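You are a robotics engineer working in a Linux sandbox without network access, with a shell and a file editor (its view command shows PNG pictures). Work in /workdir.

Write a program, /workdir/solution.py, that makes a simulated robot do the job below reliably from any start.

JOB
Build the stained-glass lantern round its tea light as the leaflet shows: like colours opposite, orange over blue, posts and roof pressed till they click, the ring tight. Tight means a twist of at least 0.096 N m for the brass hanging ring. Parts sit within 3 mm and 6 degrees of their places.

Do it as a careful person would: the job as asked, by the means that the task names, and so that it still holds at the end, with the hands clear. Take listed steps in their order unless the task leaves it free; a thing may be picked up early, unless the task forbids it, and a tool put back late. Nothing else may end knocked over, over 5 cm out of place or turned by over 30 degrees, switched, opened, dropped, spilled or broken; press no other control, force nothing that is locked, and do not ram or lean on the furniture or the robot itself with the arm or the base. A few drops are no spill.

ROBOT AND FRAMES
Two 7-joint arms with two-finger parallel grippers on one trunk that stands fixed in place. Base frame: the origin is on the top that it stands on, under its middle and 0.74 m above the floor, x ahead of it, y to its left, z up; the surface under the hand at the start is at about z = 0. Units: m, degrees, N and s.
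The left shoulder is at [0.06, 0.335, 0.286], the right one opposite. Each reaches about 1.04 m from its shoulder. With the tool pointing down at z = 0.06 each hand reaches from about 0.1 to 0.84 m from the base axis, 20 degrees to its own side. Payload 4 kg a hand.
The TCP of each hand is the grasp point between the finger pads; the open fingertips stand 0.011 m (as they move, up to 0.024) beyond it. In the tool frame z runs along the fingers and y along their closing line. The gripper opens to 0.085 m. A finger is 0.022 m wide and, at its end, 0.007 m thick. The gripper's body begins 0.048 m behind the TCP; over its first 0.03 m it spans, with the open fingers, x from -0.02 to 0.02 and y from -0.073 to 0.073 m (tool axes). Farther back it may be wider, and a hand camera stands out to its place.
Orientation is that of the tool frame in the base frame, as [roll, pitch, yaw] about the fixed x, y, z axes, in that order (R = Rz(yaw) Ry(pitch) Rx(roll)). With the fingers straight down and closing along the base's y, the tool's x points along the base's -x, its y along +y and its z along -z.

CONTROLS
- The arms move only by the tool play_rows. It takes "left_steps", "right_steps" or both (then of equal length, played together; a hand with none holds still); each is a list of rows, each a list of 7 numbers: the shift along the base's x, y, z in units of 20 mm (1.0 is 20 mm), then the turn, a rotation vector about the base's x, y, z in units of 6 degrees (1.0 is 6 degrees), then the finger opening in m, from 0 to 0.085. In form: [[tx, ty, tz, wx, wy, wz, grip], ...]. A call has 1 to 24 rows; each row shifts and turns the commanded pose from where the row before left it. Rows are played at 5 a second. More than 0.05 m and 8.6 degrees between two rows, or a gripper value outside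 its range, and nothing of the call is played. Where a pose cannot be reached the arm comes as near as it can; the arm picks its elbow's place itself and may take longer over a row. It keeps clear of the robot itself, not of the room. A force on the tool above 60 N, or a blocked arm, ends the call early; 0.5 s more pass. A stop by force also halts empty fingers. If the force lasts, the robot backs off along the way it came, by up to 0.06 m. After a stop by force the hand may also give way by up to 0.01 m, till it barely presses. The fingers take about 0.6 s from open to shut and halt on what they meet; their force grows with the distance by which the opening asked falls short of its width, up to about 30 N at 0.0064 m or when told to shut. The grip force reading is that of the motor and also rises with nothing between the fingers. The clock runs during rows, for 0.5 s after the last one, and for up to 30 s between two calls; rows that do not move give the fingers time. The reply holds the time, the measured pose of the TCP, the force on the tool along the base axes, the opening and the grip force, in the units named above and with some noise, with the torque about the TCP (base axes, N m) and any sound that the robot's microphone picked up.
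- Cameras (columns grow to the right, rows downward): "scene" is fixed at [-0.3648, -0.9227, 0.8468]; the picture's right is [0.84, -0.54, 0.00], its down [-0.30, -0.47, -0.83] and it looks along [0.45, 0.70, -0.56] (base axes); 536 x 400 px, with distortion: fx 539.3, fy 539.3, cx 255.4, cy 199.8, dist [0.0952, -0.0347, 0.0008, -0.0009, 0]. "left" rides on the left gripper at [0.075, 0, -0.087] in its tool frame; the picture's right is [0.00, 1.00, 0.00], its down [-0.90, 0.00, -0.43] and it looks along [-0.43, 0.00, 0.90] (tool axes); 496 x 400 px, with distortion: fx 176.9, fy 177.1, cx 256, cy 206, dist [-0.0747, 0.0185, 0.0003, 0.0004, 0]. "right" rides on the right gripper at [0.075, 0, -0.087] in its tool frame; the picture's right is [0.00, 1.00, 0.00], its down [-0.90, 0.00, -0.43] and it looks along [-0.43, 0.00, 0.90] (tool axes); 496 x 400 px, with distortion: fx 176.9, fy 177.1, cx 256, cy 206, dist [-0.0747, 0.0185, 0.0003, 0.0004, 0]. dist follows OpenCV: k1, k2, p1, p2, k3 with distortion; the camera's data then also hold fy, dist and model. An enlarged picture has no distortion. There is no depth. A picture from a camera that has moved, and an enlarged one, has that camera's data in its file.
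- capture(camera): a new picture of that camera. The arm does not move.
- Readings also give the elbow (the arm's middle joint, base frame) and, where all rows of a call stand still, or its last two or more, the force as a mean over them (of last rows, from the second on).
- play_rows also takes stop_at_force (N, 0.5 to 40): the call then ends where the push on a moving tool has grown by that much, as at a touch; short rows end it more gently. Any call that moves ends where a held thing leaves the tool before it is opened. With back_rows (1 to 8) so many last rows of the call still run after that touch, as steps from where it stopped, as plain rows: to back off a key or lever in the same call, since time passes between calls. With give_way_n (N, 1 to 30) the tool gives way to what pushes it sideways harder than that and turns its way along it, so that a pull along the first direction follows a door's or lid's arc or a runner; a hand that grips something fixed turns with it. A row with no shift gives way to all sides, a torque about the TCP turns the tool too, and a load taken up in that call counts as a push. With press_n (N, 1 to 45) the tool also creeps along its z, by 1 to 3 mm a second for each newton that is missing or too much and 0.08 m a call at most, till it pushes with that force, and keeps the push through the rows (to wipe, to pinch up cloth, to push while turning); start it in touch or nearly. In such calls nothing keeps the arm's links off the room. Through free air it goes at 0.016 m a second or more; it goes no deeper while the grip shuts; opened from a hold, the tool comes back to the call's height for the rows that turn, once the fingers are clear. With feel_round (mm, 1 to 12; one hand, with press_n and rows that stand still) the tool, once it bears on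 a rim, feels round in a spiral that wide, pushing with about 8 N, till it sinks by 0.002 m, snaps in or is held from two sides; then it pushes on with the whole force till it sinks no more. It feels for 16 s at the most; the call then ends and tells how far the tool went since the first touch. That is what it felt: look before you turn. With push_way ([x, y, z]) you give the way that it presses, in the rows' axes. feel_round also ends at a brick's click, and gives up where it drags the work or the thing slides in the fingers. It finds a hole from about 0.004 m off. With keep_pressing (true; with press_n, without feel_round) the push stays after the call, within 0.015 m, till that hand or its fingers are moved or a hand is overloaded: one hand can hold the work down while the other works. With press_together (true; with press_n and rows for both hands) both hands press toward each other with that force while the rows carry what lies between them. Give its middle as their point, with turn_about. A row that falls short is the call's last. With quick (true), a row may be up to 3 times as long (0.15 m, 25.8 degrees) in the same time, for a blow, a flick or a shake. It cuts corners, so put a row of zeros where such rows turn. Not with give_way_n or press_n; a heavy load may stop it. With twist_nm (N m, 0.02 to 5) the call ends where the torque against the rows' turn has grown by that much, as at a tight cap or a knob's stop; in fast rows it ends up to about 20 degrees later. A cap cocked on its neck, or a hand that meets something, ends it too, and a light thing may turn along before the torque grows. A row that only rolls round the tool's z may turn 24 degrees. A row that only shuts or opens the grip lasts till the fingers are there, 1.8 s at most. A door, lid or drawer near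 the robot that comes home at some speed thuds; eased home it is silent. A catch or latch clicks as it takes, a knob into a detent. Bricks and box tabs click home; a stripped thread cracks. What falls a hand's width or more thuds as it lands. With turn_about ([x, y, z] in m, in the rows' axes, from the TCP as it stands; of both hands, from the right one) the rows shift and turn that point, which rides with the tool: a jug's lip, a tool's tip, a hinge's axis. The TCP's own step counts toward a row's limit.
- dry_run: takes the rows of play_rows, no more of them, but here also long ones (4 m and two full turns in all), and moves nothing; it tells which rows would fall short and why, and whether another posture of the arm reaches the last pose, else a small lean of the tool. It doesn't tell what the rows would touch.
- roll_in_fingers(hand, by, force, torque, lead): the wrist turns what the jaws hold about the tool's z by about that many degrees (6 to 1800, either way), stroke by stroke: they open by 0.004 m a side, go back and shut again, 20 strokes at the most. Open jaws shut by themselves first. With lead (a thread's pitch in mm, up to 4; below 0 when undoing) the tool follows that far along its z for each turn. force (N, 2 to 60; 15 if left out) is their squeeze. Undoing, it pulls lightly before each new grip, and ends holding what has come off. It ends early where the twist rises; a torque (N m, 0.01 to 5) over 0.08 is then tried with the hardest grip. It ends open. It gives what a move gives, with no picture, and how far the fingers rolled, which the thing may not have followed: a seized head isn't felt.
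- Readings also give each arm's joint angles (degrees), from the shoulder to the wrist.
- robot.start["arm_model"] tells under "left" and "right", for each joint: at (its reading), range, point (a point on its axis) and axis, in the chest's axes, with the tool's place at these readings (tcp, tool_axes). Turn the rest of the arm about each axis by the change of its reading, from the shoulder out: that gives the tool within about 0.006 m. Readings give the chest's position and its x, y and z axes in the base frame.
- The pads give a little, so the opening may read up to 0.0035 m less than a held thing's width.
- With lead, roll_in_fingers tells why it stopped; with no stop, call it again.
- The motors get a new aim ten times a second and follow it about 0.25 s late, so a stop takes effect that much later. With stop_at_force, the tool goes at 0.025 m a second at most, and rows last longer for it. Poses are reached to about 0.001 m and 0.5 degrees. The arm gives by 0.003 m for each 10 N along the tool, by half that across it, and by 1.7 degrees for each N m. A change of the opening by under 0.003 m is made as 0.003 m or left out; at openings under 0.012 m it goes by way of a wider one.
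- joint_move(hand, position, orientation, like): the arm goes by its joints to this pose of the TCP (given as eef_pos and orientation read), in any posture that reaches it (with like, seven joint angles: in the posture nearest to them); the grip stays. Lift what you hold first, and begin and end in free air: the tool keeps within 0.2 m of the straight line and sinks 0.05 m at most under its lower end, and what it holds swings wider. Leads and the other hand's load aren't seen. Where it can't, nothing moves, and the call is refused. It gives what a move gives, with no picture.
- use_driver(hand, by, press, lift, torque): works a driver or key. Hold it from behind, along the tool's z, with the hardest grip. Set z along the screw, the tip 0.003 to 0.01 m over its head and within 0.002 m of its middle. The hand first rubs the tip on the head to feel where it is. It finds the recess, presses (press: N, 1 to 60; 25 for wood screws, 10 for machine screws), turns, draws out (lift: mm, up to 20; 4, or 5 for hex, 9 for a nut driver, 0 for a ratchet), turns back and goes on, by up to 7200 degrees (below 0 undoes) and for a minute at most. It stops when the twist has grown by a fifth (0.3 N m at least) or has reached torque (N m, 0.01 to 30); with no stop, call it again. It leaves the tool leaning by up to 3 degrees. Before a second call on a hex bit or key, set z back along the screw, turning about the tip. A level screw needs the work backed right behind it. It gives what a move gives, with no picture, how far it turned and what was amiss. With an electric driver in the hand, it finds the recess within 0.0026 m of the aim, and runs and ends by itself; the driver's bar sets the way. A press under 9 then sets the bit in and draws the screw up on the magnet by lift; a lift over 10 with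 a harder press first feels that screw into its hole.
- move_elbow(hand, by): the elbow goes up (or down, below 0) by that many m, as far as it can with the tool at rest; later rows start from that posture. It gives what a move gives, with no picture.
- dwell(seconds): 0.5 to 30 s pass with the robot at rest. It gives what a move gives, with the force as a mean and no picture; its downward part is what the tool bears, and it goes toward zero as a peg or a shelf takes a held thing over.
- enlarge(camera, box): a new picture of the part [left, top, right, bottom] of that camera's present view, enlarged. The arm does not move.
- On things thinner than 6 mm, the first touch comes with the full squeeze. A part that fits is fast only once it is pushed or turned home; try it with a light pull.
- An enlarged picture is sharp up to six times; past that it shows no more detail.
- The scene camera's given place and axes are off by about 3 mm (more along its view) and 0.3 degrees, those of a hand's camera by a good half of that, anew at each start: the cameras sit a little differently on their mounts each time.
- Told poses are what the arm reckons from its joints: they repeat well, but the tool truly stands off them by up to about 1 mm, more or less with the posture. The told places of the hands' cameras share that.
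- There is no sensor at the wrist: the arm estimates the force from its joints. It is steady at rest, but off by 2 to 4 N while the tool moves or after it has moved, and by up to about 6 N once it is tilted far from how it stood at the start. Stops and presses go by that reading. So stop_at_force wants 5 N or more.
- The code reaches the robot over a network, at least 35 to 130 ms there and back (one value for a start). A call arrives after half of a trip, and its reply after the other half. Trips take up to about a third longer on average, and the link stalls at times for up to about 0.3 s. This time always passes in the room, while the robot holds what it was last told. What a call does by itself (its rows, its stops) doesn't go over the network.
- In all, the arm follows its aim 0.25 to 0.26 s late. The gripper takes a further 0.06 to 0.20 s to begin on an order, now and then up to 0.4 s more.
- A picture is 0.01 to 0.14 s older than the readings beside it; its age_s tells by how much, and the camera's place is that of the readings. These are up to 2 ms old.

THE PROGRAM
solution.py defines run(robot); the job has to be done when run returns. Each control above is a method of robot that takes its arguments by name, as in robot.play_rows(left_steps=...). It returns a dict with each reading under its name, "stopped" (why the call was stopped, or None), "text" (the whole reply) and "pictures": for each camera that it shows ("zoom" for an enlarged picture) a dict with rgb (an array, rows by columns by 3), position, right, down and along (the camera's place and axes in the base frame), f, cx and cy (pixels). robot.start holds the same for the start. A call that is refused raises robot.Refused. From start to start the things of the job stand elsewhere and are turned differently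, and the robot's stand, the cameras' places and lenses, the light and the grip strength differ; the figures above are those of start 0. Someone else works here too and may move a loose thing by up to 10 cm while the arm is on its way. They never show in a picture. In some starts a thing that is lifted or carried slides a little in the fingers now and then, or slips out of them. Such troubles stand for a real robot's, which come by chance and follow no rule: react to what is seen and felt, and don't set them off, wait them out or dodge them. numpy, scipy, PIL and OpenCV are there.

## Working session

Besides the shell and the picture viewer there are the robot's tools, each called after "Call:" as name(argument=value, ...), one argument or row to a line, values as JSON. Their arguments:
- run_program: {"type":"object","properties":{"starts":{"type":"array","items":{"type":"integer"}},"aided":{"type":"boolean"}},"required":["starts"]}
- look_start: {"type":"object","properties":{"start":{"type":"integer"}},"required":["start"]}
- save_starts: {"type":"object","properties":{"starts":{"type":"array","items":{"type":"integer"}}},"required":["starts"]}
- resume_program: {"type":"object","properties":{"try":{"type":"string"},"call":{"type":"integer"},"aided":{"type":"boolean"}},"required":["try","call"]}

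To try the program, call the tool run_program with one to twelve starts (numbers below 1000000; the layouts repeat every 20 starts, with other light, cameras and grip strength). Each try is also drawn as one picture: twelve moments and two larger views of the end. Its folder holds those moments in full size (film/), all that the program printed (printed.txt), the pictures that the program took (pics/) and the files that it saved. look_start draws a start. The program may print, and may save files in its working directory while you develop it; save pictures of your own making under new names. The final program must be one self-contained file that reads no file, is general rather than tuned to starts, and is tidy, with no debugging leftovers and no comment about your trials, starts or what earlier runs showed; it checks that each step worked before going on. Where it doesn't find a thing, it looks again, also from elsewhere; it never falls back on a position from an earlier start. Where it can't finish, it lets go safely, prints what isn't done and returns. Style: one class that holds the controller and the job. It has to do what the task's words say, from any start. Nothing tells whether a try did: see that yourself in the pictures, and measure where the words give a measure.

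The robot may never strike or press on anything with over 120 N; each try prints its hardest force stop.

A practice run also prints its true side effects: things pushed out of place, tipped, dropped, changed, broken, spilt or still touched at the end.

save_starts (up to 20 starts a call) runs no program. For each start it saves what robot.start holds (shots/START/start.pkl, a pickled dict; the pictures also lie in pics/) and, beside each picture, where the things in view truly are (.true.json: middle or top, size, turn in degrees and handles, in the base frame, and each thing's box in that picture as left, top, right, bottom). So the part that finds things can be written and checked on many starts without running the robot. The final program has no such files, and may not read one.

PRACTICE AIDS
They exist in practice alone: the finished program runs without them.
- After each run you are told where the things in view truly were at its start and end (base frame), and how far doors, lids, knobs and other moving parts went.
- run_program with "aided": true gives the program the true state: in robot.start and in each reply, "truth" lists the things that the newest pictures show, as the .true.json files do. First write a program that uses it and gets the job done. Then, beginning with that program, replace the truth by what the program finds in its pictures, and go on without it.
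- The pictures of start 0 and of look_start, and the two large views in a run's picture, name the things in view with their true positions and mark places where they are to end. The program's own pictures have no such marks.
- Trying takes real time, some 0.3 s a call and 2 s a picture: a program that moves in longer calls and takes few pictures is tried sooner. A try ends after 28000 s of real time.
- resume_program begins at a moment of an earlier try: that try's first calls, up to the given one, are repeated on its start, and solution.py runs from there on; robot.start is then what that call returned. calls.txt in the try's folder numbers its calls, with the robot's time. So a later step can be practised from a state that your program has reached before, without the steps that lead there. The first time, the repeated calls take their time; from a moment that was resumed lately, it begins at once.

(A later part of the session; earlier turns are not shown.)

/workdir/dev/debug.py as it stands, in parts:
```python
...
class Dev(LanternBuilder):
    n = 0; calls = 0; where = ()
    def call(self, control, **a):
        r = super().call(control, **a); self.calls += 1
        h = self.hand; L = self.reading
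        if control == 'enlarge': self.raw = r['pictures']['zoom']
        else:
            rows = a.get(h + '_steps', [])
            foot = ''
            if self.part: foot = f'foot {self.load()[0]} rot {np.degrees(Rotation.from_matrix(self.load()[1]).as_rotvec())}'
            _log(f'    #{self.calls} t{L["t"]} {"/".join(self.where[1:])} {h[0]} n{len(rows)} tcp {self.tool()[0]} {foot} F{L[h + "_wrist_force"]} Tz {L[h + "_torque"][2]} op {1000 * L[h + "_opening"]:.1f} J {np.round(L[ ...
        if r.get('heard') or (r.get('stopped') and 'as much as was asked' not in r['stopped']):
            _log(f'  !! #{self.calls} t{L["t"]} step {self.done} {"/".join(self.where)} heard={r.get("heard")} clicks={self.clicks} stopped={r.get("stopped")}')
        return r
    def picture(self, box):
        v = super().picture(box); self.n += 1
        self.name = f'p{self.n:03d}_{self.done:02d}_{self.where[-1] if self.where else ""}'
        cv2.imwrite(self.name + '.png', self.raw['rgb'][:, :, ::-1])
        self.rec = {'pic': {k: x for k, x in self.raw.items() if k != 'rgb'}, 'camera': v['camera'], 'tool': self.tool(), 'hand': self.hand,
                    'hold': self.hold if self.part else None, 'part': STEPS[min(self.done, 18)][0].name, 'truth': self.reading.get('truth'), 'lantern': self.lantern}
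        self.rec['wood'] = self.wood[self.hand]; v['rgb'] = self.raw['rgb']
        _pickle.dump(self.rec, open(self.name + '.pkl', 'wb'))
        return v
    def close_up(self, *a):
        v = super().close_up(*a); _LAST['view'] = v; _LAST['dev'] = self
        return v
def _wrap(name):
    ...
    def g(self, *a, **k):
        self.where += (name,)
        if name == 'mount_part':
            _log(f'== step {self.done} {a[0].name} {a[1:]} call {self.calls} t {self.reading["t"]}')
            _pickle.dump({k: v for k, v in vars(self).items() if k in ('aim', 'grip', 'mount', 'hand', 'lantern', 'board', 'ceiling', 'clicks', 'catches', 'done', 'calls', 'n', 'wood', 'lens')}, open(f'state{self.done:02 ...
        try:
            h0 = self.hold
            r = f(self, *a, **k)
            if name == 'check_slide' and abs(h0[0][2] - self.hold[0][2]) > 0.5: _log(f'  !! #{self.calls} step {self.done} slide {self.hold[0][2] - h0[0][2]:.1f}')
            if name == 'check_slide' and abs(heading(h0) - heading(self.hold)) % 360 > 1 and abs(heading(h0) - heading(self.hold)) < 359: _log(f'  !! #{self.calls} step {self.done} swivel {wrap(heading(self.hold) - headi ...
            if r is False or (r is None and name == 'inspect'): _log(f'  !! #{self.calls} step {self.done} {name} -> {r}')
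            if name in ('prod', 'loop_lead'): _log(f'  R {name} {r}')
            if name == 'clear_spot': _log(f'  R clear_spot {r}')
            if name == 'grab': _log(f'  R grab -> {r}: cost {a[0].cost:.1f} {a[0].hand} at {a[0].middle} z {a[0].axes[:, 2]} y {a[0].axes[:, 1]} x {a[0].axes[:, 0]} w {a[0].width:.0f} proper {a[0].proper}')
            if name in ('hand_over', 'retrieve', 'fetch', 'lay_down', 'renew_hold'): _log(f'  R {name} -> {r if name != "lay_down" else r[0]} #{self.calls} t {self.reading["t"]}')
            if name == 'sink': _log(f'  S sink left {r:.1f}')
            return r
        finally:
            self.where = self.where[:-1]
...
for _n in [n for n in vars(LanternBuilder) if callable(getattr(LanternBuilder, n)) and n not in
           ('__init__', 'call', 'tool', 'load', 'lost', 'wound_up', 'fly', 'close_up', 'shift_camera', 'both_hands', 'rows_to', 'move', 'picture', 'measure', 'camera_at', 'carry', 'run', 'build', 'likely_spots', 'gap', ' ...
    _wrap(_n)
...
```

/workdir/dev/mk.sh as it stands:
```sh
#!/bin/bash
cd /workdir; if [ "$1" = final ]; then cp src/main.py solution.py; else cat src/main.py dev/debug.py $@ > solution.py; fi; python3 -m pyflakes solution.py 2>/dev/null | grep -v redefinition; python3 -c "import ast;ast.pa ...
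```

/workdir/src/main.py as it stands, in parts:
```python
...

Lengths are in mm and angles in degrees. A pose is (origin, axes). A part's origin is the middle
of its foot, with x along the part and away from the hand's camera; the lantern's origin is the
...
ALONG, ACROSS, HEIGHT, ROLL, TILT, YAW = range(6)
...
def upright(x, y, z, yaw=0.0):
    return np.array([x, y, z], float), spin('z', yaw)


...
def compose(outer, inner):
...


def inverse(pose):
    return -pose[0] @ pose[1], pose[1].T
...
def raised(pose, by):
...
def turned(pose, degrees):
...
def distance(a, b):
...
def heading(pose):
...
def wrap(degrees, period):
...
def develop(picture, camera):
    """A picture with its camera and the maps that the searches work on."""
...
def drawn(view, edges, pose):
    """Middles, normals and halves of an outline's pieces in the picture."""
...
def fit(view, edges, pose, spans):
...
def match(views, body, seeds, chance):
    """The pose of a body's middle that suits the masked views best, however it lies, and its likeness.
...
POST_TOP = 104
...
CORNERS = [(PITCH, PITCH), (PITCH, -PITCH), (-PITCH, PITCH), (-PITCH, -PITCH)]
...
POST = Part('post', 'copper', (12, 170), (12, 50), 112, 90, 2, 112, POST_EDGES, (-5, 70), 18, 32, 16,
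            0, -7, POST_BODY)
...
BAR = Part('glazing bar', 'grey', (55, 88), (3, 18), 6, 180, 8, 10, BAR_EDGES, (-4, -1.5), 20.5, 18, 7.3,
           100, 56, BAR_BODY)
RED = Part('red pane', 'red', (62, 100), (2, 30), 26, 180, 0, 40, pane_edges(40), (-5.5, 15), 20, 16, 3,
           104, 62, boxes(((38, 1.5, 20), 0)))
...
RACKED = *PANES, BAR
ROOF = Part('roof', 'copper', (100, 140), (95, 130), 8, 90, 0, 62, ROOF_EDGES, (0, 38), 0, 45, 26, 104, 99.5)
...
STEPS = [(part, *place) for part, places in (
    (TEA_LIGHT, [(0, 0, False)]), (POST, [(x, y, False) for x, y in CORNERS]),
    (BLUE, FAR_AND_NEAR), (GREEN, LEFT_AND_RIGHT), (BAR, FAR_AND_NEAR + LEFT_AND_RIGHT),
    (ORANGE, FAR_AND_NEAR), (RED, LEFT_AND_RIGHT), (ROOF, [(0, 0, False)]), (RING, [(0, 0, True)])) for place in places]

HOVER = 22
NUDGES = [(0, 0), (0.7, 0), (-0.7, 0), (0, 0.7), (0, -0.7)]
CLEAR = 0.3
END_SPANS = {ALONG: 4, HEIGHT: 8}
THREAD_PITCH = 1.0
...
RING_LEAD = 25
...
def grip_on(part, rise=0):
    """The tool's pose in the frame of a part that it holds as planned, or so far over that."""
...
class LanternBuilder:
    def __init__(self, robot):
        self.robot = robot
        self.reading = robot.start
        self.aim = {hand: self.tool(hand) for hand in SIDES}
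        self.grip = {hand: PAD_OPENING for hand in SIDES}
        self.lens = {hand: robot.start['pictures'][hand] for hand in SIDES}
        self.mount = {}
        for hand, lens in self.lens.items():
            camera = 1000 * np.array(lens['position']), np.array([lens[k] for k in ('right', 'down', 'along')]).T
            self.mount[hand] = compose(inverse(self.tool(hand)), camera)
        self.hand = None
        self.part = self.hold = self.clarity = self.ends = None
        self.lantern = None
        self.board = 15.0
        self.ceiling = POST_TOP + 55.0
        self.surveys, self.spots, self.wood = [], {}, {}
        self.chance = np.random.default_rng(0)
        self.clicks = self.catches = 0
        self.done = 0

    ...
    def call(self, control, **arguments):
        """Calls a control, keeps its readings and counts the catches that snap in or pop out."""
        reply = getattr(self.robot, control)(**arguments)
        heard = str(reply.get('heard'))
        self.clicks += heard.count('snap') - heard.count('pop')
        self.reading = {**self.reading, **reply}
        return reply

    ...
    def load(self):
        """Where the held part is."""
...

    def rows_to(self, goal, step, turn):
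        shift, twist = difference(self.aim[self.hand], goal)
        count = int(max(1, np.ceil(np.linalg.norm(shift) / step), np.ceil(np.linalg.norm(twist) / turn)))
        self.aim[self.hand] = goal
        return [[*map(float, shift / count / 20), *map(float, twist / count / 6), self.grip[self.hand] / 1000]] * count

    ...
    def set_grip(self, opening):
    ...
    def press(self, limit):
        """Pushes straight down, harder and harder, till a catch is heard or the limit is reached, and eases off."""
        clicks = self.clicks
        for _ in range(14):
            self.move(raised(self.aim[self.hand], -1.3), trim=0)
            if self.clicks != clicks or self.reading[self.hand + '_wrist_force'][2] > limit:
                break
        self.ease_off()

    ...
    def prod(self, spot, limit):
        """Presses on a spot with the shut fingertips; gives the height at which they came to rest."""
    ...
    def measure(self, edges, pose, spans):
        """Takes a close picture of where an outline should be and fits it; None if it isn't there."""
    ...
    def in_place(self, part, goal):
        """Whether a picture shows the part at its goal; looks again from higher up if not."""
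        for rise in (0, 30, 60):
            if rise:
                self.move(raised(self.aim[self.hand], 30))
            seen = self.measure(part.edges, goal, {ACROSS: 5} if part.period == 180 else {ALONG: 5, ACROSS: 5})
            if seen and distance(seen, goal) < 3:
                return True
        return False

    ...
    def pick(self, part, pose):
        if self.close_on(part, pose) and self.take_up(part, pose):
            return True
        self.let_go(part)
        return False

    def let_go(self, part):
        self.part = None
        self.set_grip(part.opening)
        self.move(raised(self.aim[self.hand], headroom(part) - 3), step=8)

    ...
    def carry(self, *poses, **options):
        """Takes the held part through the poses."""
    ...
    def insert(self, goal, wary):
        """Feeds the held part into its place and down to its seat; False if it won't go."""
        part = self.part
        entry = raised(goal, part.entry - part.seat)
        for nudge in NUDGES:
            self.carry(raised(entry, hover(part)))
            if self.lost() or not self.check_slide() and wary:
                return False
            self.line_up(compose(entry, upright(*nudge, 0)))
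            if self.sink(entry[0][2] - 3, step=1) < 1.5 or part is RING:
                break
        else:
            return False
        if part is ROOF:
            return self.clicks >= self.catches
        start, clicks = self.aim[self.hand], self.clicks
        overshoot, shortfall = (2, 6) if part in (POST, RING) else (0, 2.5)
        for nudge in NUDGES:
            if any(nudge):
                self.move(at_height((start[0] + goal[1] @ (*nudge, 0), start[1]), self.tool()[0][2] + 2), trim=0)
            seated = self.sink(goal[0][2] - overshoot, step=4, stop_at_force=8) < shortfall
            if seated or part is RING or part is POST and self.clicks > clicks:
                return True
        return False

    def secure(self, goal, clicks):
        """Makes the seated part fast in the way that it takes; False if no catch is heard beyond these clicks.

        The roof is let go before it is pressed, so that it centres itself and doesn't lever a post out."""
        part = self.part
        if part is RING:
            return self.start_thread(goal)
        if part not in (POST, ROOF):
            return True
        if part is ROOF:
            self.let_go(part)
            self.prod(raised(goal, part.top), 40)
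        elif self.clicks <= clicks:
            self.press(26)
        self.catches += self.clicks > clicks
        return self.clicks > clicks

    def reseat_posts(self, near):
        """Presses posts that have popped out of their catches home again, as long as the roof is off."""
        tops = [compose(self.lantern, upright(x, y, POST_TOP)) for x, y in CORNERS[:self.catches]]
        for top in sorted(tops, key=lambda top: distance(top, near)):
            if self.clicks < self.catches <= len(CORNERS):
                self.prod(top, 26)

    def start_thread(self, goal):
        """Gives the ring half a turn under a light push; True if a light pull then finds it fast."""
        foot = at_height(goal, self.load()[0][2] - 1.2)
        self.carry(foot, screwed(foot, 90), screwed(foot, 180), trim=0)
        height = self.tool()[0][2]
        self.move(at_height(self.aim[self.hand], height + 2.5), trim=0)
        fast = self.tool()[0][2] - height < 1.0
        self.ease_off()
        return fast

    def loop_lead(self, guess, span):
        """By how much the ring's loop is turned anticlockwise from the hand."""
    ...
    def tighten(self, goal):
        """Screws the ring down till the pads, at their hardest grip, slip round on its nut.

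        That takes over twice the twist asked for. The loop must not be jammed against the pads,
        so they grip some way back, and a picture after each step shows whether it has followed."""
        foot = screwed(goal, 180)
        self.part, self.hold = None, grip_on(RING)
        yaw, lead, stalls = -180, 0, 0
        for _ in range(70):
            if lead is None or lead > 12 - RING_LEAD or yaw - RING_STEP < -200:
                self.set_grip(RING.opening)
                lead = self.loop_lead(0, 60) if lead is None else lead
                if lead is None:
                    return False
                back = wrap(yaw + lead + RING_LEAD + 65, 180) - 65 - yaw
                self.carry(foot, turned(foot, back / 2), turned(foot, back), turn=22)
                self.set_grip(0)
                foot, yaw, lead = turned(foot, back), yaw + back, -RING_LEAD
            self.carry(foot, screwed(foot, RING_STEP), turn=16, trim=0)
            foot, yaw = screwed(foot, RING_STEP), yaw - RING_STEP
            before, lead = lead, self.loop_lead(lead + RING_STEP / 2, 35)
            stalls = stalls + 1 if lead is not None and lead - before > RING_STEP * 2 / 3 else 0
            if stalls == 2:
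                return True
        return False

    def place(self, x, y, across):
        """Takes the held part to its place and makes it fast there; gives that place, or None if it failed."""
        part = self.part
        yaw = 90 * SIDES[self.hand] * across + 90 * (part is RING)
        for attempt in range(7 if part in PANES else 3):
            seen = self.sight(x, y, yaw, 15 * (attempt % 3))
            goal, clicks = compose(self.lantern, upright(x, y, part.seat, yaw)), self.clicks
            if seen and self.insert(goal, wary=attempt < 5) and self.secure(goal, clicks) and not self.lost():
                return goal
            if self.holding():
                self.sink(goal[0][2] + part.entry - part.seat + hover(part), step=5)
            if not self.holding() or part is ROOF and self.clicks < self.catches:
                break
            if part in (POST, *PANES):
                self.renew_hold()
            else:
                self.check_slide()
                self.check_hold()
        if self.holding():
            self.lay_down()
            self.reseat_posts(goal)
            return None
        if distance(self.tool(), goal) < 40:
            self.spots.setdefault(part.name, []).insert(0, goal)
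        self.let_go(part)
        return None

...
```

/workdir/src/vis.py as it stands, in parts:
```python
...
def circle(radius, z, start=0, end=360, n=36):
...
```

```bash
cd /workdir; cp src/main.py src/main_v9.py
python3 - <<'E'
p='src/main.py'; s=open(p).read()
def rep(a,b):
    global s
    assert s.count(a)==1,a
    s=s.replace(a,b)
rep("self.clicks = self.catches = 0","self.snaps = self.pops = self.catches = 0")
rep("""        self.clicks += heard.count('snap') - heard.count('pop')
""","""        self.snaps += heard.count('snap')
        self.pops += heard.count('pop')
""")
rep('''    def rows_to(self''','''    def catch_open(self):
        """Whether one of the catches made so far has popped out and not snapped in again."""
        return self.snaps - self.pops < self.catches

    def rows_to(self''')
rep('''        clicks = self.clicks
        for _ in range(14):''','''        sounds = self.snaps + self.pops
        for _ in range(14):''')
rep("if self.clicks != clicks or self.reading","if self.snaps + self.pops > sounds or self.reading")
rep("""            return self.clicks >= self.catches
        start, clicks = self.aim[self.hand], self.clicks""","""            return not self.catch_open()
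        start, snaps = self.aim[self.hand], self.snaps""")
rep("part is POST and self.clicks > clicks:","part is POST and self.snaps > snaps:")
rep('''    def secure(self, goal, clicks):
        """Makes the seated part fast in the way that it takes; False if no catch is heard beyond these clicks.
''','''    def secure(self, goal, snaps):
        """Makes the seated part fast in the way that it takes; False if no catch is heard beyond so many snaps.
''')
rep('''            self.let_go(part)
            self.prod(raised(goal, part.top), 40)
        elif self.clicks <= clicks:
            self.press(26)
        self.catches += self.clicks > clicks
        return self.clicks > clicks
''','''            self.let_go(part)
            self.prod(raised(goal, part.top), ROOF_PUSH)
        elif self.snaps == snaps:
            self.press(POST_PUSH)
        self.catches += self.snaps > snaps
        return self.snaps > snaps
''')
a=s.index("    def reseat_posts"); b=s.index("    def start_thread")
s=s[:a]+'''    def reseat(self, newest):
        """Presses posts that have popped out home again; once the roof is on, through the top of the newest part."""
        tops, push = [newest], ROOF_PUSH
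        if self.catches <= len(CORNERS):
            tops = [compose(self.lantern, upright(x, y, POST_TOP)) for x, y in CORNERS[:self.catches]]
            push = POST_PUSH
        for top in 3 * sorted(tops, key=lambda top: distance(top, newest)):
            if self.catch_open():
                self.prod(top, push)

'''+s[b:]
rep("goal, clicks = compose(self.lantern, upright(x, y, part.seat, yaw)), self.clicks","goal, snaps = compose(self.lantern, upright(x, y, part.seat, yaw)), self.snaps")
rep("self.secure(goal, clicks)","self.secure(goal, snaps)")
rep("part is ROOF and self.clicks < self.catches:","part is ROOF and self.catch_open():")
rep("""            self.reseat_posts(goal)
            return None""","""            self.reseat(raised(goal, part.top))
            return None""")
rep("""        self.reseat_posts(goal)
        if self.clicks < self.catches:""","""        self.reseat(raised(goal, part.top))
        if self.catch_open():""")
rep("""HOVER = 22
""","""HOVER = 22
POST_PUSH = 26
ROOF_PUSH = 40
""")
rep("Lengths are in mm and angles in degrees.","Lengths are in mm, angles in degrees, forces in N.")
open(p,'w').write(s)
p='dev/debug.py'; s=open(p).read()
rep("    n = 0; calls = 0; where = ()\n","    n = 0; calls = 0; where = ()\n    clicks = property(lambda self: self.snaps - self.pops)\n")
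rep("'clicks', 'catches'","'snaps', 'pops', 'catches'")
rep("'wound_up', ","'wound_up', 'catch_open', ")
open(p,'w').write(s)
E
grep -n 'clicks' src/main.py; head -7 src/main.py; sed -n '/def insert/,/def start_thread/p;/def place/,/def build/p' src/main.py; awk 'length>120' src/main.py
```

```text
"""Builds the stained-glass lantern round its tea light.

Lengths are in mm, angles in degrees, forces in N. A pose is (origin, axes). A part's origin is the middle
of its foot, with x along the part and away from the hand's camera; the lantern's origin is the
middle of its base's top.
"""
from collections import namedtuple
    def insert(self, goal, wary):
        """Feeds the held part into its place and down to its seat; False if it won't go."""
        part = self.part
        entry = raised(goal, part.entry - part.seat)
        for nudge in NUDGES:
            self.carry(raised(entry, hover(part)))
            if self.lost() or not self.check_slide() and wary:
                return False
            self.line_up(compose(entry, upright(*nudge, 0)))
            if self.sink(entry[0][2] - 3, step=1) < 1.5 or part is RING:
                break
        else:
            return False
        if part is ROOF:
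            return not self.catch_open()
        start, snaps = self.aim[self.hand], self.snaps
        overshoot, shortfall = (2, 6) if part in (POST, RING) else (0, 2.5)
        for nudge in NUDGES:
            if any(nudge):
                self.move(at_height((start[0] + goal[1] @ (*nudge, 0), start[1]), self.tool()[0][2] + 2), trim=0)
            seated = self.sink(goal[0][2] - overshoot, step=4, stop_at_force=8) < shortfall
            if seated or part is RING or part is POST and self.snaps > snaps:
                return True
        return False

    def secure(self, goal, snaps):
        """Makes the seated part fast in the way that it takes; False if no catch is heard beyond so many snaps.

        The roof is let go before it is pressed, so that it centres itself and doesn't lever a post out."""
        part = self.part
        if part is RING:
            return self.start_thread(goal)
        if part not in (POST, ROOF):
            return True
        if part is ROOF:
            self.let_go(part)
            self.prod(raised(goal, part.top), ROOF_PUSH)
        elif self.snaps == snaps:
            self.press(POST_PUSH)
        self.catches += self.snaps > snaps
        return self.snaps > snaps

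    def reseat(self, newest):
        """Presses posts that have popped out home again; once the roof is on, through the top of the newest part."""
        tops, push = [newest], ROOF_PUSH
        if self.catches <= len(CORNERS):
            tops = [compose(self.lantern, upright(x, y, POST_TOP)) for x, y in CORNERS[:self.catches]]
            push = POST_PUSH
        for top in 3 * sorted(tops, key=lambda top: distance(top, newest)):
            if self.catch_open():
                self.prod(top, push)

    def start_thread(self, goal):
    def place(self, x, y, across):
        """Takes the held part to its place and makes it fast there; gives that place, or None if it failed."""
        part = self.part
        yaw = 90 * SIDES[self.hand] * across + 90 * (part is RING)
        for attempt in range(7 if part in PANES else 3):
            seen = self.sight(x, y, yaw, 15 * (attempt % 3))
            goal, snaps = compose(self.lantern, upright(x, y, part.seat, yaw)), self.snaps
            if seen and self.insert(goal, wary=attempt < 5) and self.secure(goal, snaps) and not self.lost():
                return goal
            if self.holding():
                self.sink(goal[0][2] + part.entry - part.seat + hover(part), step=5)
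            if not self.holding() or part is ROOF and self.catch_open():
                break
            if part in (POST, *PANES):
                self.renew_hold()
            else:
                self.check_slide()
                self.check_hold()
        if self.holding():
            self.lay_down()
            self.reseat(raised(goal, part.top))
            return None
        if distance(self.tool(), goal) < 40:
            self.spots.setdefault(part.name, []).insert(0, goal)
        self.let_go(part)
        return None

    def mount_part(self, part, x, y, across):
        for _ in range(4):
            self.fetch(part)
            goal = self.place(x, y, across)
            if goal:
                break
        else:
            raise RuntimeError(f'the {part.name} would not go into its place')
        fast = part is not RING or self.tighten(goal)
        self.let_go(part)
        if not fast:
            raise RuntimeError('the ring was not seen to get tight')
        self.ceiling = max(self.ceiling, goal[0][2] + part.top + 25)
        if part is not RING and not self.in_place(part, goal):
            raise RuntimeError(f'the {part.name} is not to be seen in its place')
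        self.reseat(raised(goal, part.top))
        if self.catch_open():
            raise RuntimeError('a catch has come open')

    def build(self):
```

```bash
cd /workdir; for d in runs/028* runs/031*; do grep 'secure/start_thread r\|secure/start_thread l' $d/log.txt | sed -E 's/.*tcp \[ *([-0-9.]+) +([-0-9.]+) +([-0-9.]+) *\].*F\[([^]]*)\].*/\3 F\4/' | awk -v d=$(basename $d) '{z[NR]=$1; f[NR]=$4} END {if (NR) printf "%s n=%d z0 %.1f rise %.1f Fz %s -> %s\n", d, NR, z[NR-1], z[NR]-z[NR-1], f[NR-1], f[NR]}'; done
```

```text
028_start200 n=3 z0 215.8 rise 0.1 Fz 3.9 -> -6.7
028_start201 n=3 z0 215.6 rise 0.1 Fz -0.5 -> -8.1
028_start202 n=3 z0 216.4 rise 0.4 Fz 4.2 -> -5.6
028_start203 n=3 z0 216.2 rise 0.0 Fz 0.6 -> -7.8
028_start204 n=3 z0 216.0 rise 0.1 Fz 3.7 -> -6.6
028_start205 n=3 z0 216.1 rise 0.2 Fz 3.7 -> -6.3
028_start206 n=3 z0 215.9 rise 0.1 Fz 4.3 -> -3.7
028_start207 n=3 z0 215.7 rise 0.0 Fz -1.2 -> -9.1
028_start208 n=3 z0 215.9 rise 0.1 Fz 3.1 -> -6.7
028_start209 n=3 z0 216.4 rise -0.1 Fz 2.8 -> -7.4
028_start210 n=3 z0 215.2 rise 0.4 Fz 2.6 -> -5.7
028_start211 n=3 z0 215.4 rise 0.0 Fz 3.6 -> -6.9
031_start212 n=3 z0 215.4 rise 0.4 Fz 2.1 -> -6.6
031_start213 n=3 z0 215.4 rise 0.0 Fz 2.1 -> -6.1
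031_start214 n=3 z0 214.8 rise 0.0 Fz 5.5 -> -4.8
031_start215 n=3 z0 215.7 rise 0.4 Fz 4.9 -> -2.8
031_start216 n=3 z0 215.7 rise 0.1 Fz 0.5 -> -7.6
031_start217 n=3 z0 215.7 rise 0.2 Fz 2.8 -> -3.0
031_start219 n=3 z0 216.2 rise 0.0 Fz 5.0 -> -5.6
031_start222 n=3 z0 215.2 rise 0.1 Fz -0.1 -> -5.8
031_start229 n=3 z0 215.4 rise 0.1 Fz 1.5 -> -9.0
031_start236 n=3 z0 215.4 rise 0.0 Fz 4.6 -> -3.2
031_start238 n=3 z0 215.5 rise 0.1 Fz 1.5 -> -6.4
```

```bash
cd /workdir; python3 - <<'E'
import re,glob,collections,numpy as np
D=collections.defaultdict(list)
names=['tea']+['post']*4+['blue']*2+['green']*2+['bar']*4+['orange']*2+['red']*2+['roof','ring']
for f in sorted(glob.glob('runs/028*/log.txt')+glob.glob('runs/031*/log.txt')):
    if '218' in f: continue
    seen=set()
    for l in open(f):
        m=re.match(r'  M (p\d+)_(\d+)_(\w+) q=([-\d.]+)',l)
        if m and m[1] not in seen:
            seen.add(m[1]); D[(m[3],names[min(int(m[2]),18)])].append((float(m[4]),f[5:17],m[1]))
for k,v in sorted(D.items()):
    v.sort(); q=[x[0] for x in v]
    print(k,len(v),'med %.2f'%np.median(q),'low',q[:6],v[0][1:])
E
```

```text
('calibrate', 'tea') 46 med 0.73 low [0.68, 0.69, 0.69, 0.7, 0.7, 0.7] ('031_start215', 'p004')
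('check_hold', 'bar') 93 med 0.61 low [0.51, 0.54, 0.55, 0.55, 0.55, 0.55] ('031_start216', 'p094')
('check_hold', 'blue') 49 med 0.66 low [0.48, 0.53, 0.54, 0.54, 0.56, 0.56] ('031_start229', 'p043')
('check_hold', 'green') 54 med 0.70 low [0.53, 0.53, 0.54, 0.55, 0.57, 0.58] ('028_start200', 'p061')
('check_hold', 'orange') 59 med 0.66 low [0.53, 0.54, 0.54, 0.55, 0.56, 0.57] ('028_start200', 'p094')
('check_hold', 'post') 93 med 0.62 low [0.49, 0.5, 0.51, 0.52, 0.52, 0.53] ('031_start219', 'p025')
('check_hold', 'red') 52 med 0.69 low [0.51, 0.55, 0.56, 0.57, 0.57, 0.58] ('031_start229', 'p103')
('check_hold', 'ring') 23 med 0.52 low [0.44, 0.45, 0.46, 0.47, 0.49, 0.5] ('028_start210', 'p122')
('check_hold', 'roof') 26 med 0.46 low [0.37, 0.39, 0.41, 0.42, 0.42, 0.42] ('028_start200', 'p118')
('check_hold', 'tea') 25 med 0.62 low [0.46, 0.55, 0.57, 0.57, 0.58, 0.59] ('031_start215', 'p017')
('check_slide', 'bar') 121 med 0.57 low [0.39, 0.41, 0.42, 0.43, 0.43, 0.43] ('031_start217', 'p090')
('check_slide', 'post') 94 med 0.63 low [0.25, 0.26, 0.27, 0.33, 0.36, 0.39] ('031_start214', 'p039')
('check_slide', 'ring') 23 med 0.49 low [0.22, 0.25, 0.43, 0.44, 0.45, 0.45] ('031_start217', 'p139')
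('check_slide', 'roof') 25 med 0.46 low [0.37, 0.39, 0.4, 0.42, 0.43, 0.44] ('028_start207', 'p123')
('check_slide', 'tea') 27 med 0.59 low [0.34, 0.35, 0.36, 0.38, 0.49, 0.54] ('028_start209', 'p016')
('in_place', 'bar') 94 med 0.48 low [0.27, 0.28, 0.33, 0.34, 0.35, 0.36] ('028_start209', 'p083')
('in_place', 'blue') 46 med 0.72 low [0.61, 0.62, 0.65, 0.66, 0.67, 0.67] ('028_start205', 'p046')
('in_place', 'green') 46 med 0.74 low [0.59, 0.63, 0.66, 0.68, 0.68, 0.7] ('031_start229', 'p058')
('in_place', 'orange') 46 med 0.76 low [0.57, 0.61, 0.61, 0.65, 0.65, 0.65] ('028_start207', 'p106')
('in_place', 'post') 92 med 0.58 low [0.51, 0.51, 0.51, 0.52, 0.52, 0.52] ('028_start200', 'p028')
('in_place', 'red') 46 med 0.78 low [0.59, 0.63, 0.64, 0.64, 0.65, 0.65] ('028_start206', 'p116')
('in_place', 'roof') 23 med 0.49 low [0.42, 0.44, 0.45, 0.46, 0.46, 0.47] ('031_start213', 'p121')
('in_place', 'tea') 23 med 0.74 low [0.65, 0.67, 0.68, 0.71, 0.71, 0.71] ('031_start217', 'p016')
('inspect', 'bar') 184 med 0.73 low [0.67, 0.67, 0.68, 0.68, 0.68, 0.68] ('028_start200', 'p083')
('inspect', 'blue') 92 med 0.75 low [0.64, 0.64, 0.65, 0.66, 0.67, 0.68] ('031_start216', 'p048')
('inspect', 'green') 92 med 0.76 low [0.69, 0.69, 0.7, 0.7, 0.7, 0.71] ('028_start202', 'p059')
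('inspect', 'orange') 92 med 0.72 low [0.56, 0.6, 0.6, 0.61, 0.63, 0.63] ('031_start219', 'p097')
('inspect', 'post') 184 med 0.59 low [0.49, 0.5, 0.5, 0.51, 0.51, 0.52] ('031_start229', 'p035')
('inspect', 'red') 94 med 0.75 low [0.61, 0.66, 0.66, 0.67, 0.67, 0.67] ('028_start200', 'p105')
('inspect', 'ring') 46 med 0.48 low [0.34, 0.39, 0.39, 0.39, 0.39, 0.39] ('028_start202', 'p119')
('inspect', 'roof') 52 med 0.51 low [0.43, 0.44, 0.44, 0.45, 0.45, 0.45] ('028_start200', 'p117')
('inspect', 'tea') 184 med 0.76 low [0.64, 0.67, 0.67, 0.67, 0.68, 0.68] ('031_start229', 'p012')
('loop_lead', 'ring') 1059 med 0.43 low [0.27, 0.3, 0.32, 0.32, 0.32, 0.33] ('028_start200', 'p140')
('sight', 'bar') 93 med 0.65 low [0.57, 0.57, 0.57, 0.58, 0.58, 0.6] ('031_start219', 'p075')
('sight', 'blue') 49 med 0.64 low [0.55, 0.55, 0.57, 0.58, 0.6, 0.6] ('031_start219', 'p044')
('sight', 'green') 54 med 0.63 low [0.55, 0.56, 0.57, 0.59, 0.59, 0.59] ('031_start219', 'p069')
('sight', 'orange') 59 med 0.59 low [0.5, 0.52, 0.53, 0.54, 0.55, 0.55] ('031_start213', 'p098')
('sight', 'post') 93 med 0.65 low [0.46, 0.48, 0.52, 0.54, 0.54, 0.55] ('028_start203', 'p026')
('sight', 'red') 52 med 0.58 low [0.52, 0.53, 0.54, 0.54, 0.54, 0.54] ('031_start213', 'p107')
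('sight', 'ring') 23 med 0.60 low [0.51, 0.54, 0.56, 0.56, 0.57, 0.57] ('028_start202', 'p122')
('sight', 'roof') 25 med 0.61 low [0.5, 0.54, 0.54, 0.55, 0.56, 0.58] ('031_start217', 'p132')
('sight', 'tea') 25 med 0.76 low [0.71, 0.72, 0.72, 0.73, 0.74, 0.74] ('031_start217', 'p014')
```

```bash
cd /workdir; grep -E '_(09|10|11|12)_in_place' runs/02[4-9]*/log.txt runs/031*/log.txt | sed -E 's/runs\///; s/\/log.txt: +M//' | awk '{q=substr($3,3)+0; if (q<0.37 || prev<0.3 && NR>1) print; prev=q}' | cut -c1-140
```

```text
024_start14 p070_09_in_place q=0.36 at [272.52 -49.96  84.9 ] yaw 90.0 change [-0.   -0.44  0.    0.    0.    0.  ]
024_start15 p091_12_in_place q=0.31 at [229.68  -7.49  84.7 ] yaw -0.6 change [ 0.  -0.1  0.   0.   0.   0. ]
027_start2 p126_11_in_place q=0.31 at [229.72 -92.44  84.8 ] yaw 0.4 change [0.   0.09 0.   0.   0.   0.  ]
027_start6 p104_09_in_place q=0.34 at [272.46 -49.77  84.7 ] yaw 90.1 change [ 0.  -0.3  0.   0.   0.   0. ]
027_start8 p127_12_in_place q=0.36 at [228.76  -8.35  84.8 ] yaw 0.2 change [ 0.   -0.29  0.    0.    0.    0.  ]
028_start201 p077_10_in_place q=0.33 at [187.27 -49.48  84.5 ] yaw 90.1 change [-0.   -0.05  0.    0.    0.    0.  ]
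028_start202 p076_10_in_place q=0.35 at [188.12 -51.08  84.8 ] yaw 89.9 change [-0.   -0.19  0.    0.    0.    0.  ]
028_start206 p083_11_in_place q=0.36 at [228.87 -92.55  84.5 ] yaw -0.1 change [-0.   -0.22  0.    0.    0.    0.  ]
028_start209 p083_09_in_place q=0.27 at [271.6  -50.07  84.7 ] yaw 89.8 change [0.   0.05 0.   0.   0.   0.  ]
028_start209 p084_09_in_place q=0.34 at [271.91 -50.08  84.7 ] yaw 89.8 change [ 0.   -0.27  0.    0.    0.    0.  ]
028_start209 p090_10_in_place q=0.28 at [187.95 -49.9   84.7 ] yaw 89.9 change [ 0.   -0.33  0.    0.    0.    0.  ]
028_start209 p091_10_in_place q=0.41 at [187.96 -49.9   84.7 ] yaw 89.9 change [ 0.   -0.34  0.    0.    0.    0.  ]
```

```bash
cd /workdir; python3 - <<'E'
import cv2,pickle,numpy as np,sys
sys.path.insert(0,'src')
import main as M
ims=[]
for n in ['028_start209/p083_09_in_place','028_start209/p084_09_in_place','028_start209/p090_10_in_place','028_start201/p077_10_in_place']:
    r=pickle.load(open('runs/'+n+'.pkl','rb')); im=cv2.imread('runs/'+n+'.png')
    v={'camera':r['camera'],'f':r['pic']['f'],'centre':np.array([r['pic']['cx'],r['pic']['cy']])}
    P=r['found']
    for a in M.drawn(v,r['edges'],P)[0]: cv2.circle(im,tuple(a.round().astype(int)),1,(255,255,0),-1)
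    ims.append(cv2.resize(im,(620,500)))
cv2.imwrite('/tmp/v.png',np.vstack([np.hstack(ims[:2]),np.hstack(ims[2:])]))
E
```

```text
(no output)
```

View /tmp/v.png

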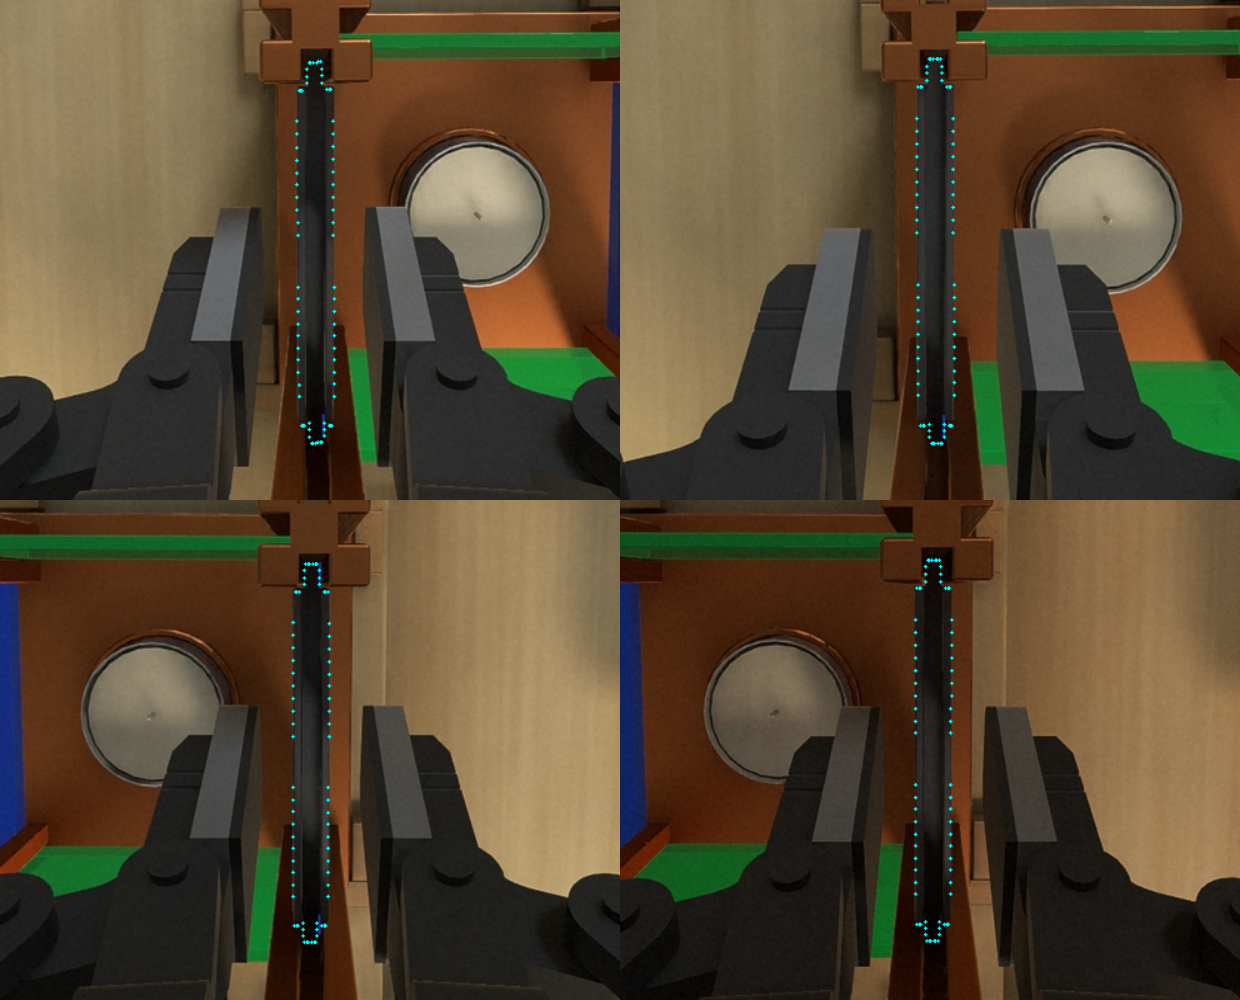

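```bash
cd /workdir; cat > /tmp/t.py <<'E'
import cv2,pickle,numpy as np,sys,glob,collections
sys.path.insert(0,'src')
import main as M
D=collections.defaultdict(list)
for f in sorted(glob.glob('runs/028*/p*_in_place.pkl')+glob.glob('runs/031*/p*_in_place.pkl')):
    step=int(f.split('/')[-1].split('_')[1])
    if not 5<=step<=16: continue
    r=pickle.load(open(f,'rb')); pic=dict(r['pic'],rgb=cv2.imread(f[:-3]+'png')[:,:,::-1])
    v=M.develop(pic,r['camera']); part=M.STEPS[step][0]
    def q(part,pose):
        e=part.edges[abs(part.edges[...,0]).max(1)<33]
        e=e[abs(e[:,1,0]-e[:,0,0])>0.1]
        s,c=M.fit(v,e,pose,{M.ACROSS:5}); return c if M.distance(s,pose)<3 else 0
    D[part.name].append((q(part,r['guess']),r['q']))
    if step<=8: D['no bar'].append((q(M.BAR,M.raised(r['guess'],56)),M.fit(v,M.BAR.edges,M.raised(r['guess'],56),{M.ACROSS:5})[1]))
    if 9<=step<=12: D['no short pane'].append((q(M.RED,M.raised(r['guess'],6)),M.fit(v,M.RED.edges,M.raised(r['guess'],6),{M.ACROSS:5})[1]))
for k,v in D.items():
    v=np.array(v); print(k,len(v),'sides',np.percentile(v[:,0],[0,5,50,95,100]).round(2),'whole',np.percentile(v[:,1],[0,5,50,95,100]).round(2))
E
python3 /tmp/t.py
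```

```text
blue pane 46 sides [0.87 0.87 0.89 0.91 0.92] whole [0.61 0.65 0.72 0.84 0.86]
no bar 92 sides [0.   0.   0.   0.56 0.6 ] whole [0.11 0.14 0.2  0.27 0.35]
green pane 46 sides [0.9  0.9  0.92 0.93 0.93] whole [0.59 0.67 0.74 0.86 0.88]
glazing bar 94 sides [0.73 0.74 0.78 0.82 0.82] whole [0.27 0.36 0.48 0.55 0.58]
no short pane 94 sides [0.   0.   0.   0.68 0.74] whole [0.32 0.37 0.45 0.53 0.57]
orange pane 46 sides [0.84 0.86 0.89 0.91 0.92] whole [0.57 0.62 0.76 0.82 0.83]
red pane 46 sides [0.87 0.88 0.9  0.92 0.92] whole [0.59 0.64 0.78 0.86 0.87]
```

```bash
cd /workdir; for f in runs/02[4-9]*/log.txt runs/031*/log.txt; do grep -E '_loop_lead q=' $f | sed -E 's/ +M//' | awk -v f=$(dirname $f) '{q=substr($2,3)+0; if (q<0.33 || prev<0.305 && NR>1) print f, $1, $2, $(NF-8), $(NF-7), $NF; prev=q}'; done | cut -c1-140; sed -n '/p139_18/,/p143_18/p' runs/028_start200/log.txt | sed -E 's/ J \[.*//; s/ +/ /g' | cut -c1-150
```

```text
runs/024_start27 p153_18_loop_lead q=0.30 -1.9 change -23.29]
runs/024_start27 p154_18_loop_lead q=0.35 133.5 change -22.05]
runs/024_start9 p179_18_loop_lead q=0.32 2.2 change -18.79]
runs/027_start8 p213_18_loop_lead q=0.31 134.7 change -20.51]
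runs/028_start200 p140_18_loop_lead q=0.27 90.2 change -19.87]
runs/028_start200 p141_18_loop_lead q=0.44 89.1 change -25.01]
runs/028_start201 p166_18_loop_lead q=0.30 134.1 change -22.31]
runs/028_start201 p167_18_loop_lead q=0.45 86.8 change -24.98]
runs/028_start205 p145_18_loop_lead q=0.32 92.6 change -17.59]
runs/028_start207 p147_18_loop_lead q=0.32 87.5 change -24.46]
runs/031_start229 p164_18_loop_lead q=0.32 129.1 change -27.19]
 M p139_18_loop_lead q=0.36 at [230.83 -49.78 185.2 ] yaw 132.4 change [ -0.48 -0.18 0. 0. -0. -24. ]
 R loop_lead -26.495071375171648
 #630 t843.1 tighten l n4 tcp [230.4 -49.6 214.1] F[-0.6, 1.1, 0.1] Tz -0.06 op 20.9
 M p140_18_loop_lead q=0.27 at [231.12 -52.09 185.1 ] yaw 90.2 change [ -2.6 0.28 0. -0. 0. -19.87]
 R loop_lead None
 #632 t844.4 tighten/set_grip l n1 tcp [230.4 -49.6 214.1] F[-1.1, 0.7, 0.0] Tz -0.05 op 45.1
 M p141_18_loop_lead q=0.44 at [230.88 -49.65 185.1 ] yaw 89.1 change [ -0.24 -0.32 0. 0. 0. -25.01]
 R loop_lead -25.00733443314641
 #634 t846.0 tighten l n3 tcp [230.5 -49.6 214.1] F[-1.0, 0.7, 0.1] Tz -0.04 op 45.1
 #635 t847.2 tighten/set_grip l n1 tcp [230.5 -49.6 214.1] F[-0.8, 0.4, 0.2] Tz -0.06 op 20.9
 #636 t848.8 tighten l n4 tcp [230.7 -49.7 214. ] F[-1.4, 3.0, -0.2] Tz -0.04 op 20.9
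 M p142_18_loop_lead q=0.43 at [230.84 -50.13 185. ] yaw 43.3 change [ -0.44 -0.25 -0. -0. -0. -23.35]
 R loop_lead -25.847600644602508
 #638 t850.6 tighten l n4 tcp [230.9 -49.8 213.9] F[-2.1, 0.3, -0.2] Tz -0.04 op 20.9
 M p143_18_loop_lead q=0.44 at [230.93 -50.15 184.9 ] yaw -0.8 change [ -0.15 -0.24 0. -0. -0. -21.4 ]
```

```bash
cd /workdir; python3 - <<'E'
p='src/main.py'; s=open(p).read()
def rep(a,b):
    global s
    assert s.count(a)==1,a
    s=s.replace(a,b)
rep('''        """Whether a picture shows the part at its goal; looks again from higher up if not."""
''','''        """Whether a picture shows the part at its goal; looks again from higher up if not.

        Of panes and bars only the long sides count, as their ends lie in the posts' dark grooves."""
        edges, spans = part.edges, {ALONG: 5, ACROSS: 5}
        if part in RACKED:
            edges, spans = edges[abs(edges[..., 0]).max(1) < 32], {ACROSS: 5}
''')
rep("seen = self.measure(part.edges, goal, {ACROSS: 5} if part.period == 180 else {ALONG: 5, ACROSS: 5})","seen = self.measure(edges, goal, spans)")
rep('''                lead = self.loop_lead(0, 60) if lead is None else lead
                if lead is None:
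                    return False
                back = wrap(yaw + lead + RING_LEAD + 65, 180) - 65 - yaw
                self.carry(foot, turned(foot, back / 2), turned(foot, back), turn=22)
                self.set_grip(0)
                foot, yaw, lead = turned(foot, back), yaw + back, -RING_LEAD
''','''                lead = self.loop_lead(0, 90) if lead is None else lead
                back = wrap(yaw + (lead or 0) + RING_LEAD + 65, 180) - 65 - yaw
                self.carry(foot, turned(foot, back / 2), turned(foot, back), turn=22)
                foot, yaw = turned(foot, back), yaw + back
                if lead is None:
                    continue
                self.set_grip(0)
                lead = -RING_LEAD
''')
rep('''Lengths are in mm, angles in degrees, forces in N. A pose is (origin, axes). A part's origin is the middle
of its foot, with x along the part and away from the hand's camera; the lantern's origin is the
middle of its base's top.''','''Lengths are in mm, angles in degrees and forces in N. A pose is (origin, axes). A part's origin is
the middle of its foot, with x along the part and away from the hand's camera; the lantern's origin
is the middle of its base's top.''')
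open(p,'w').write(s)
E
cat > /tmp/t.py <<'E'
import cv2,pickle,numpy as np,sys,glob
sys.path.insert(0,'src')
import main as M
out=[]
for f in sorted(glob.glob('runs/028*/p*_loop_lead.pkl')+glob.glob('runs/031*/p*_loop_lead.pkl'))[::9]:
    r=pickle.load(open(f,'rb')); pic=dict(r['pic'],rgb=cv2.imread(f[:-3]+'png')[:,:,::-1])
    v=M.develop(pic,r['camera']); load=M.compose(r['tool'],M.inverse(M.grip_on(M.RING)))
    s,q=M.fit(v,M.LOOP_EDGES,load,{M.ALONG:3,M.ACROSS:2.5,M.YAW:90})
    out.append((M.wrap(M.heading(s)-M.heading(r['found']),180),q))
o=np.array(out); print(len(o),np.percentile(abs(o[:,0]),[50,90,99,100]).round(1),np.percentile(o[:,1],[0,5,50]).round(2))
E
python3 /tmp/t.py; awk 'length>120' src/main.py; dev/mk.sh
```

```text
118 [0.1 2.2 3.6 4.2] [0.33 0.37 0.43]
```

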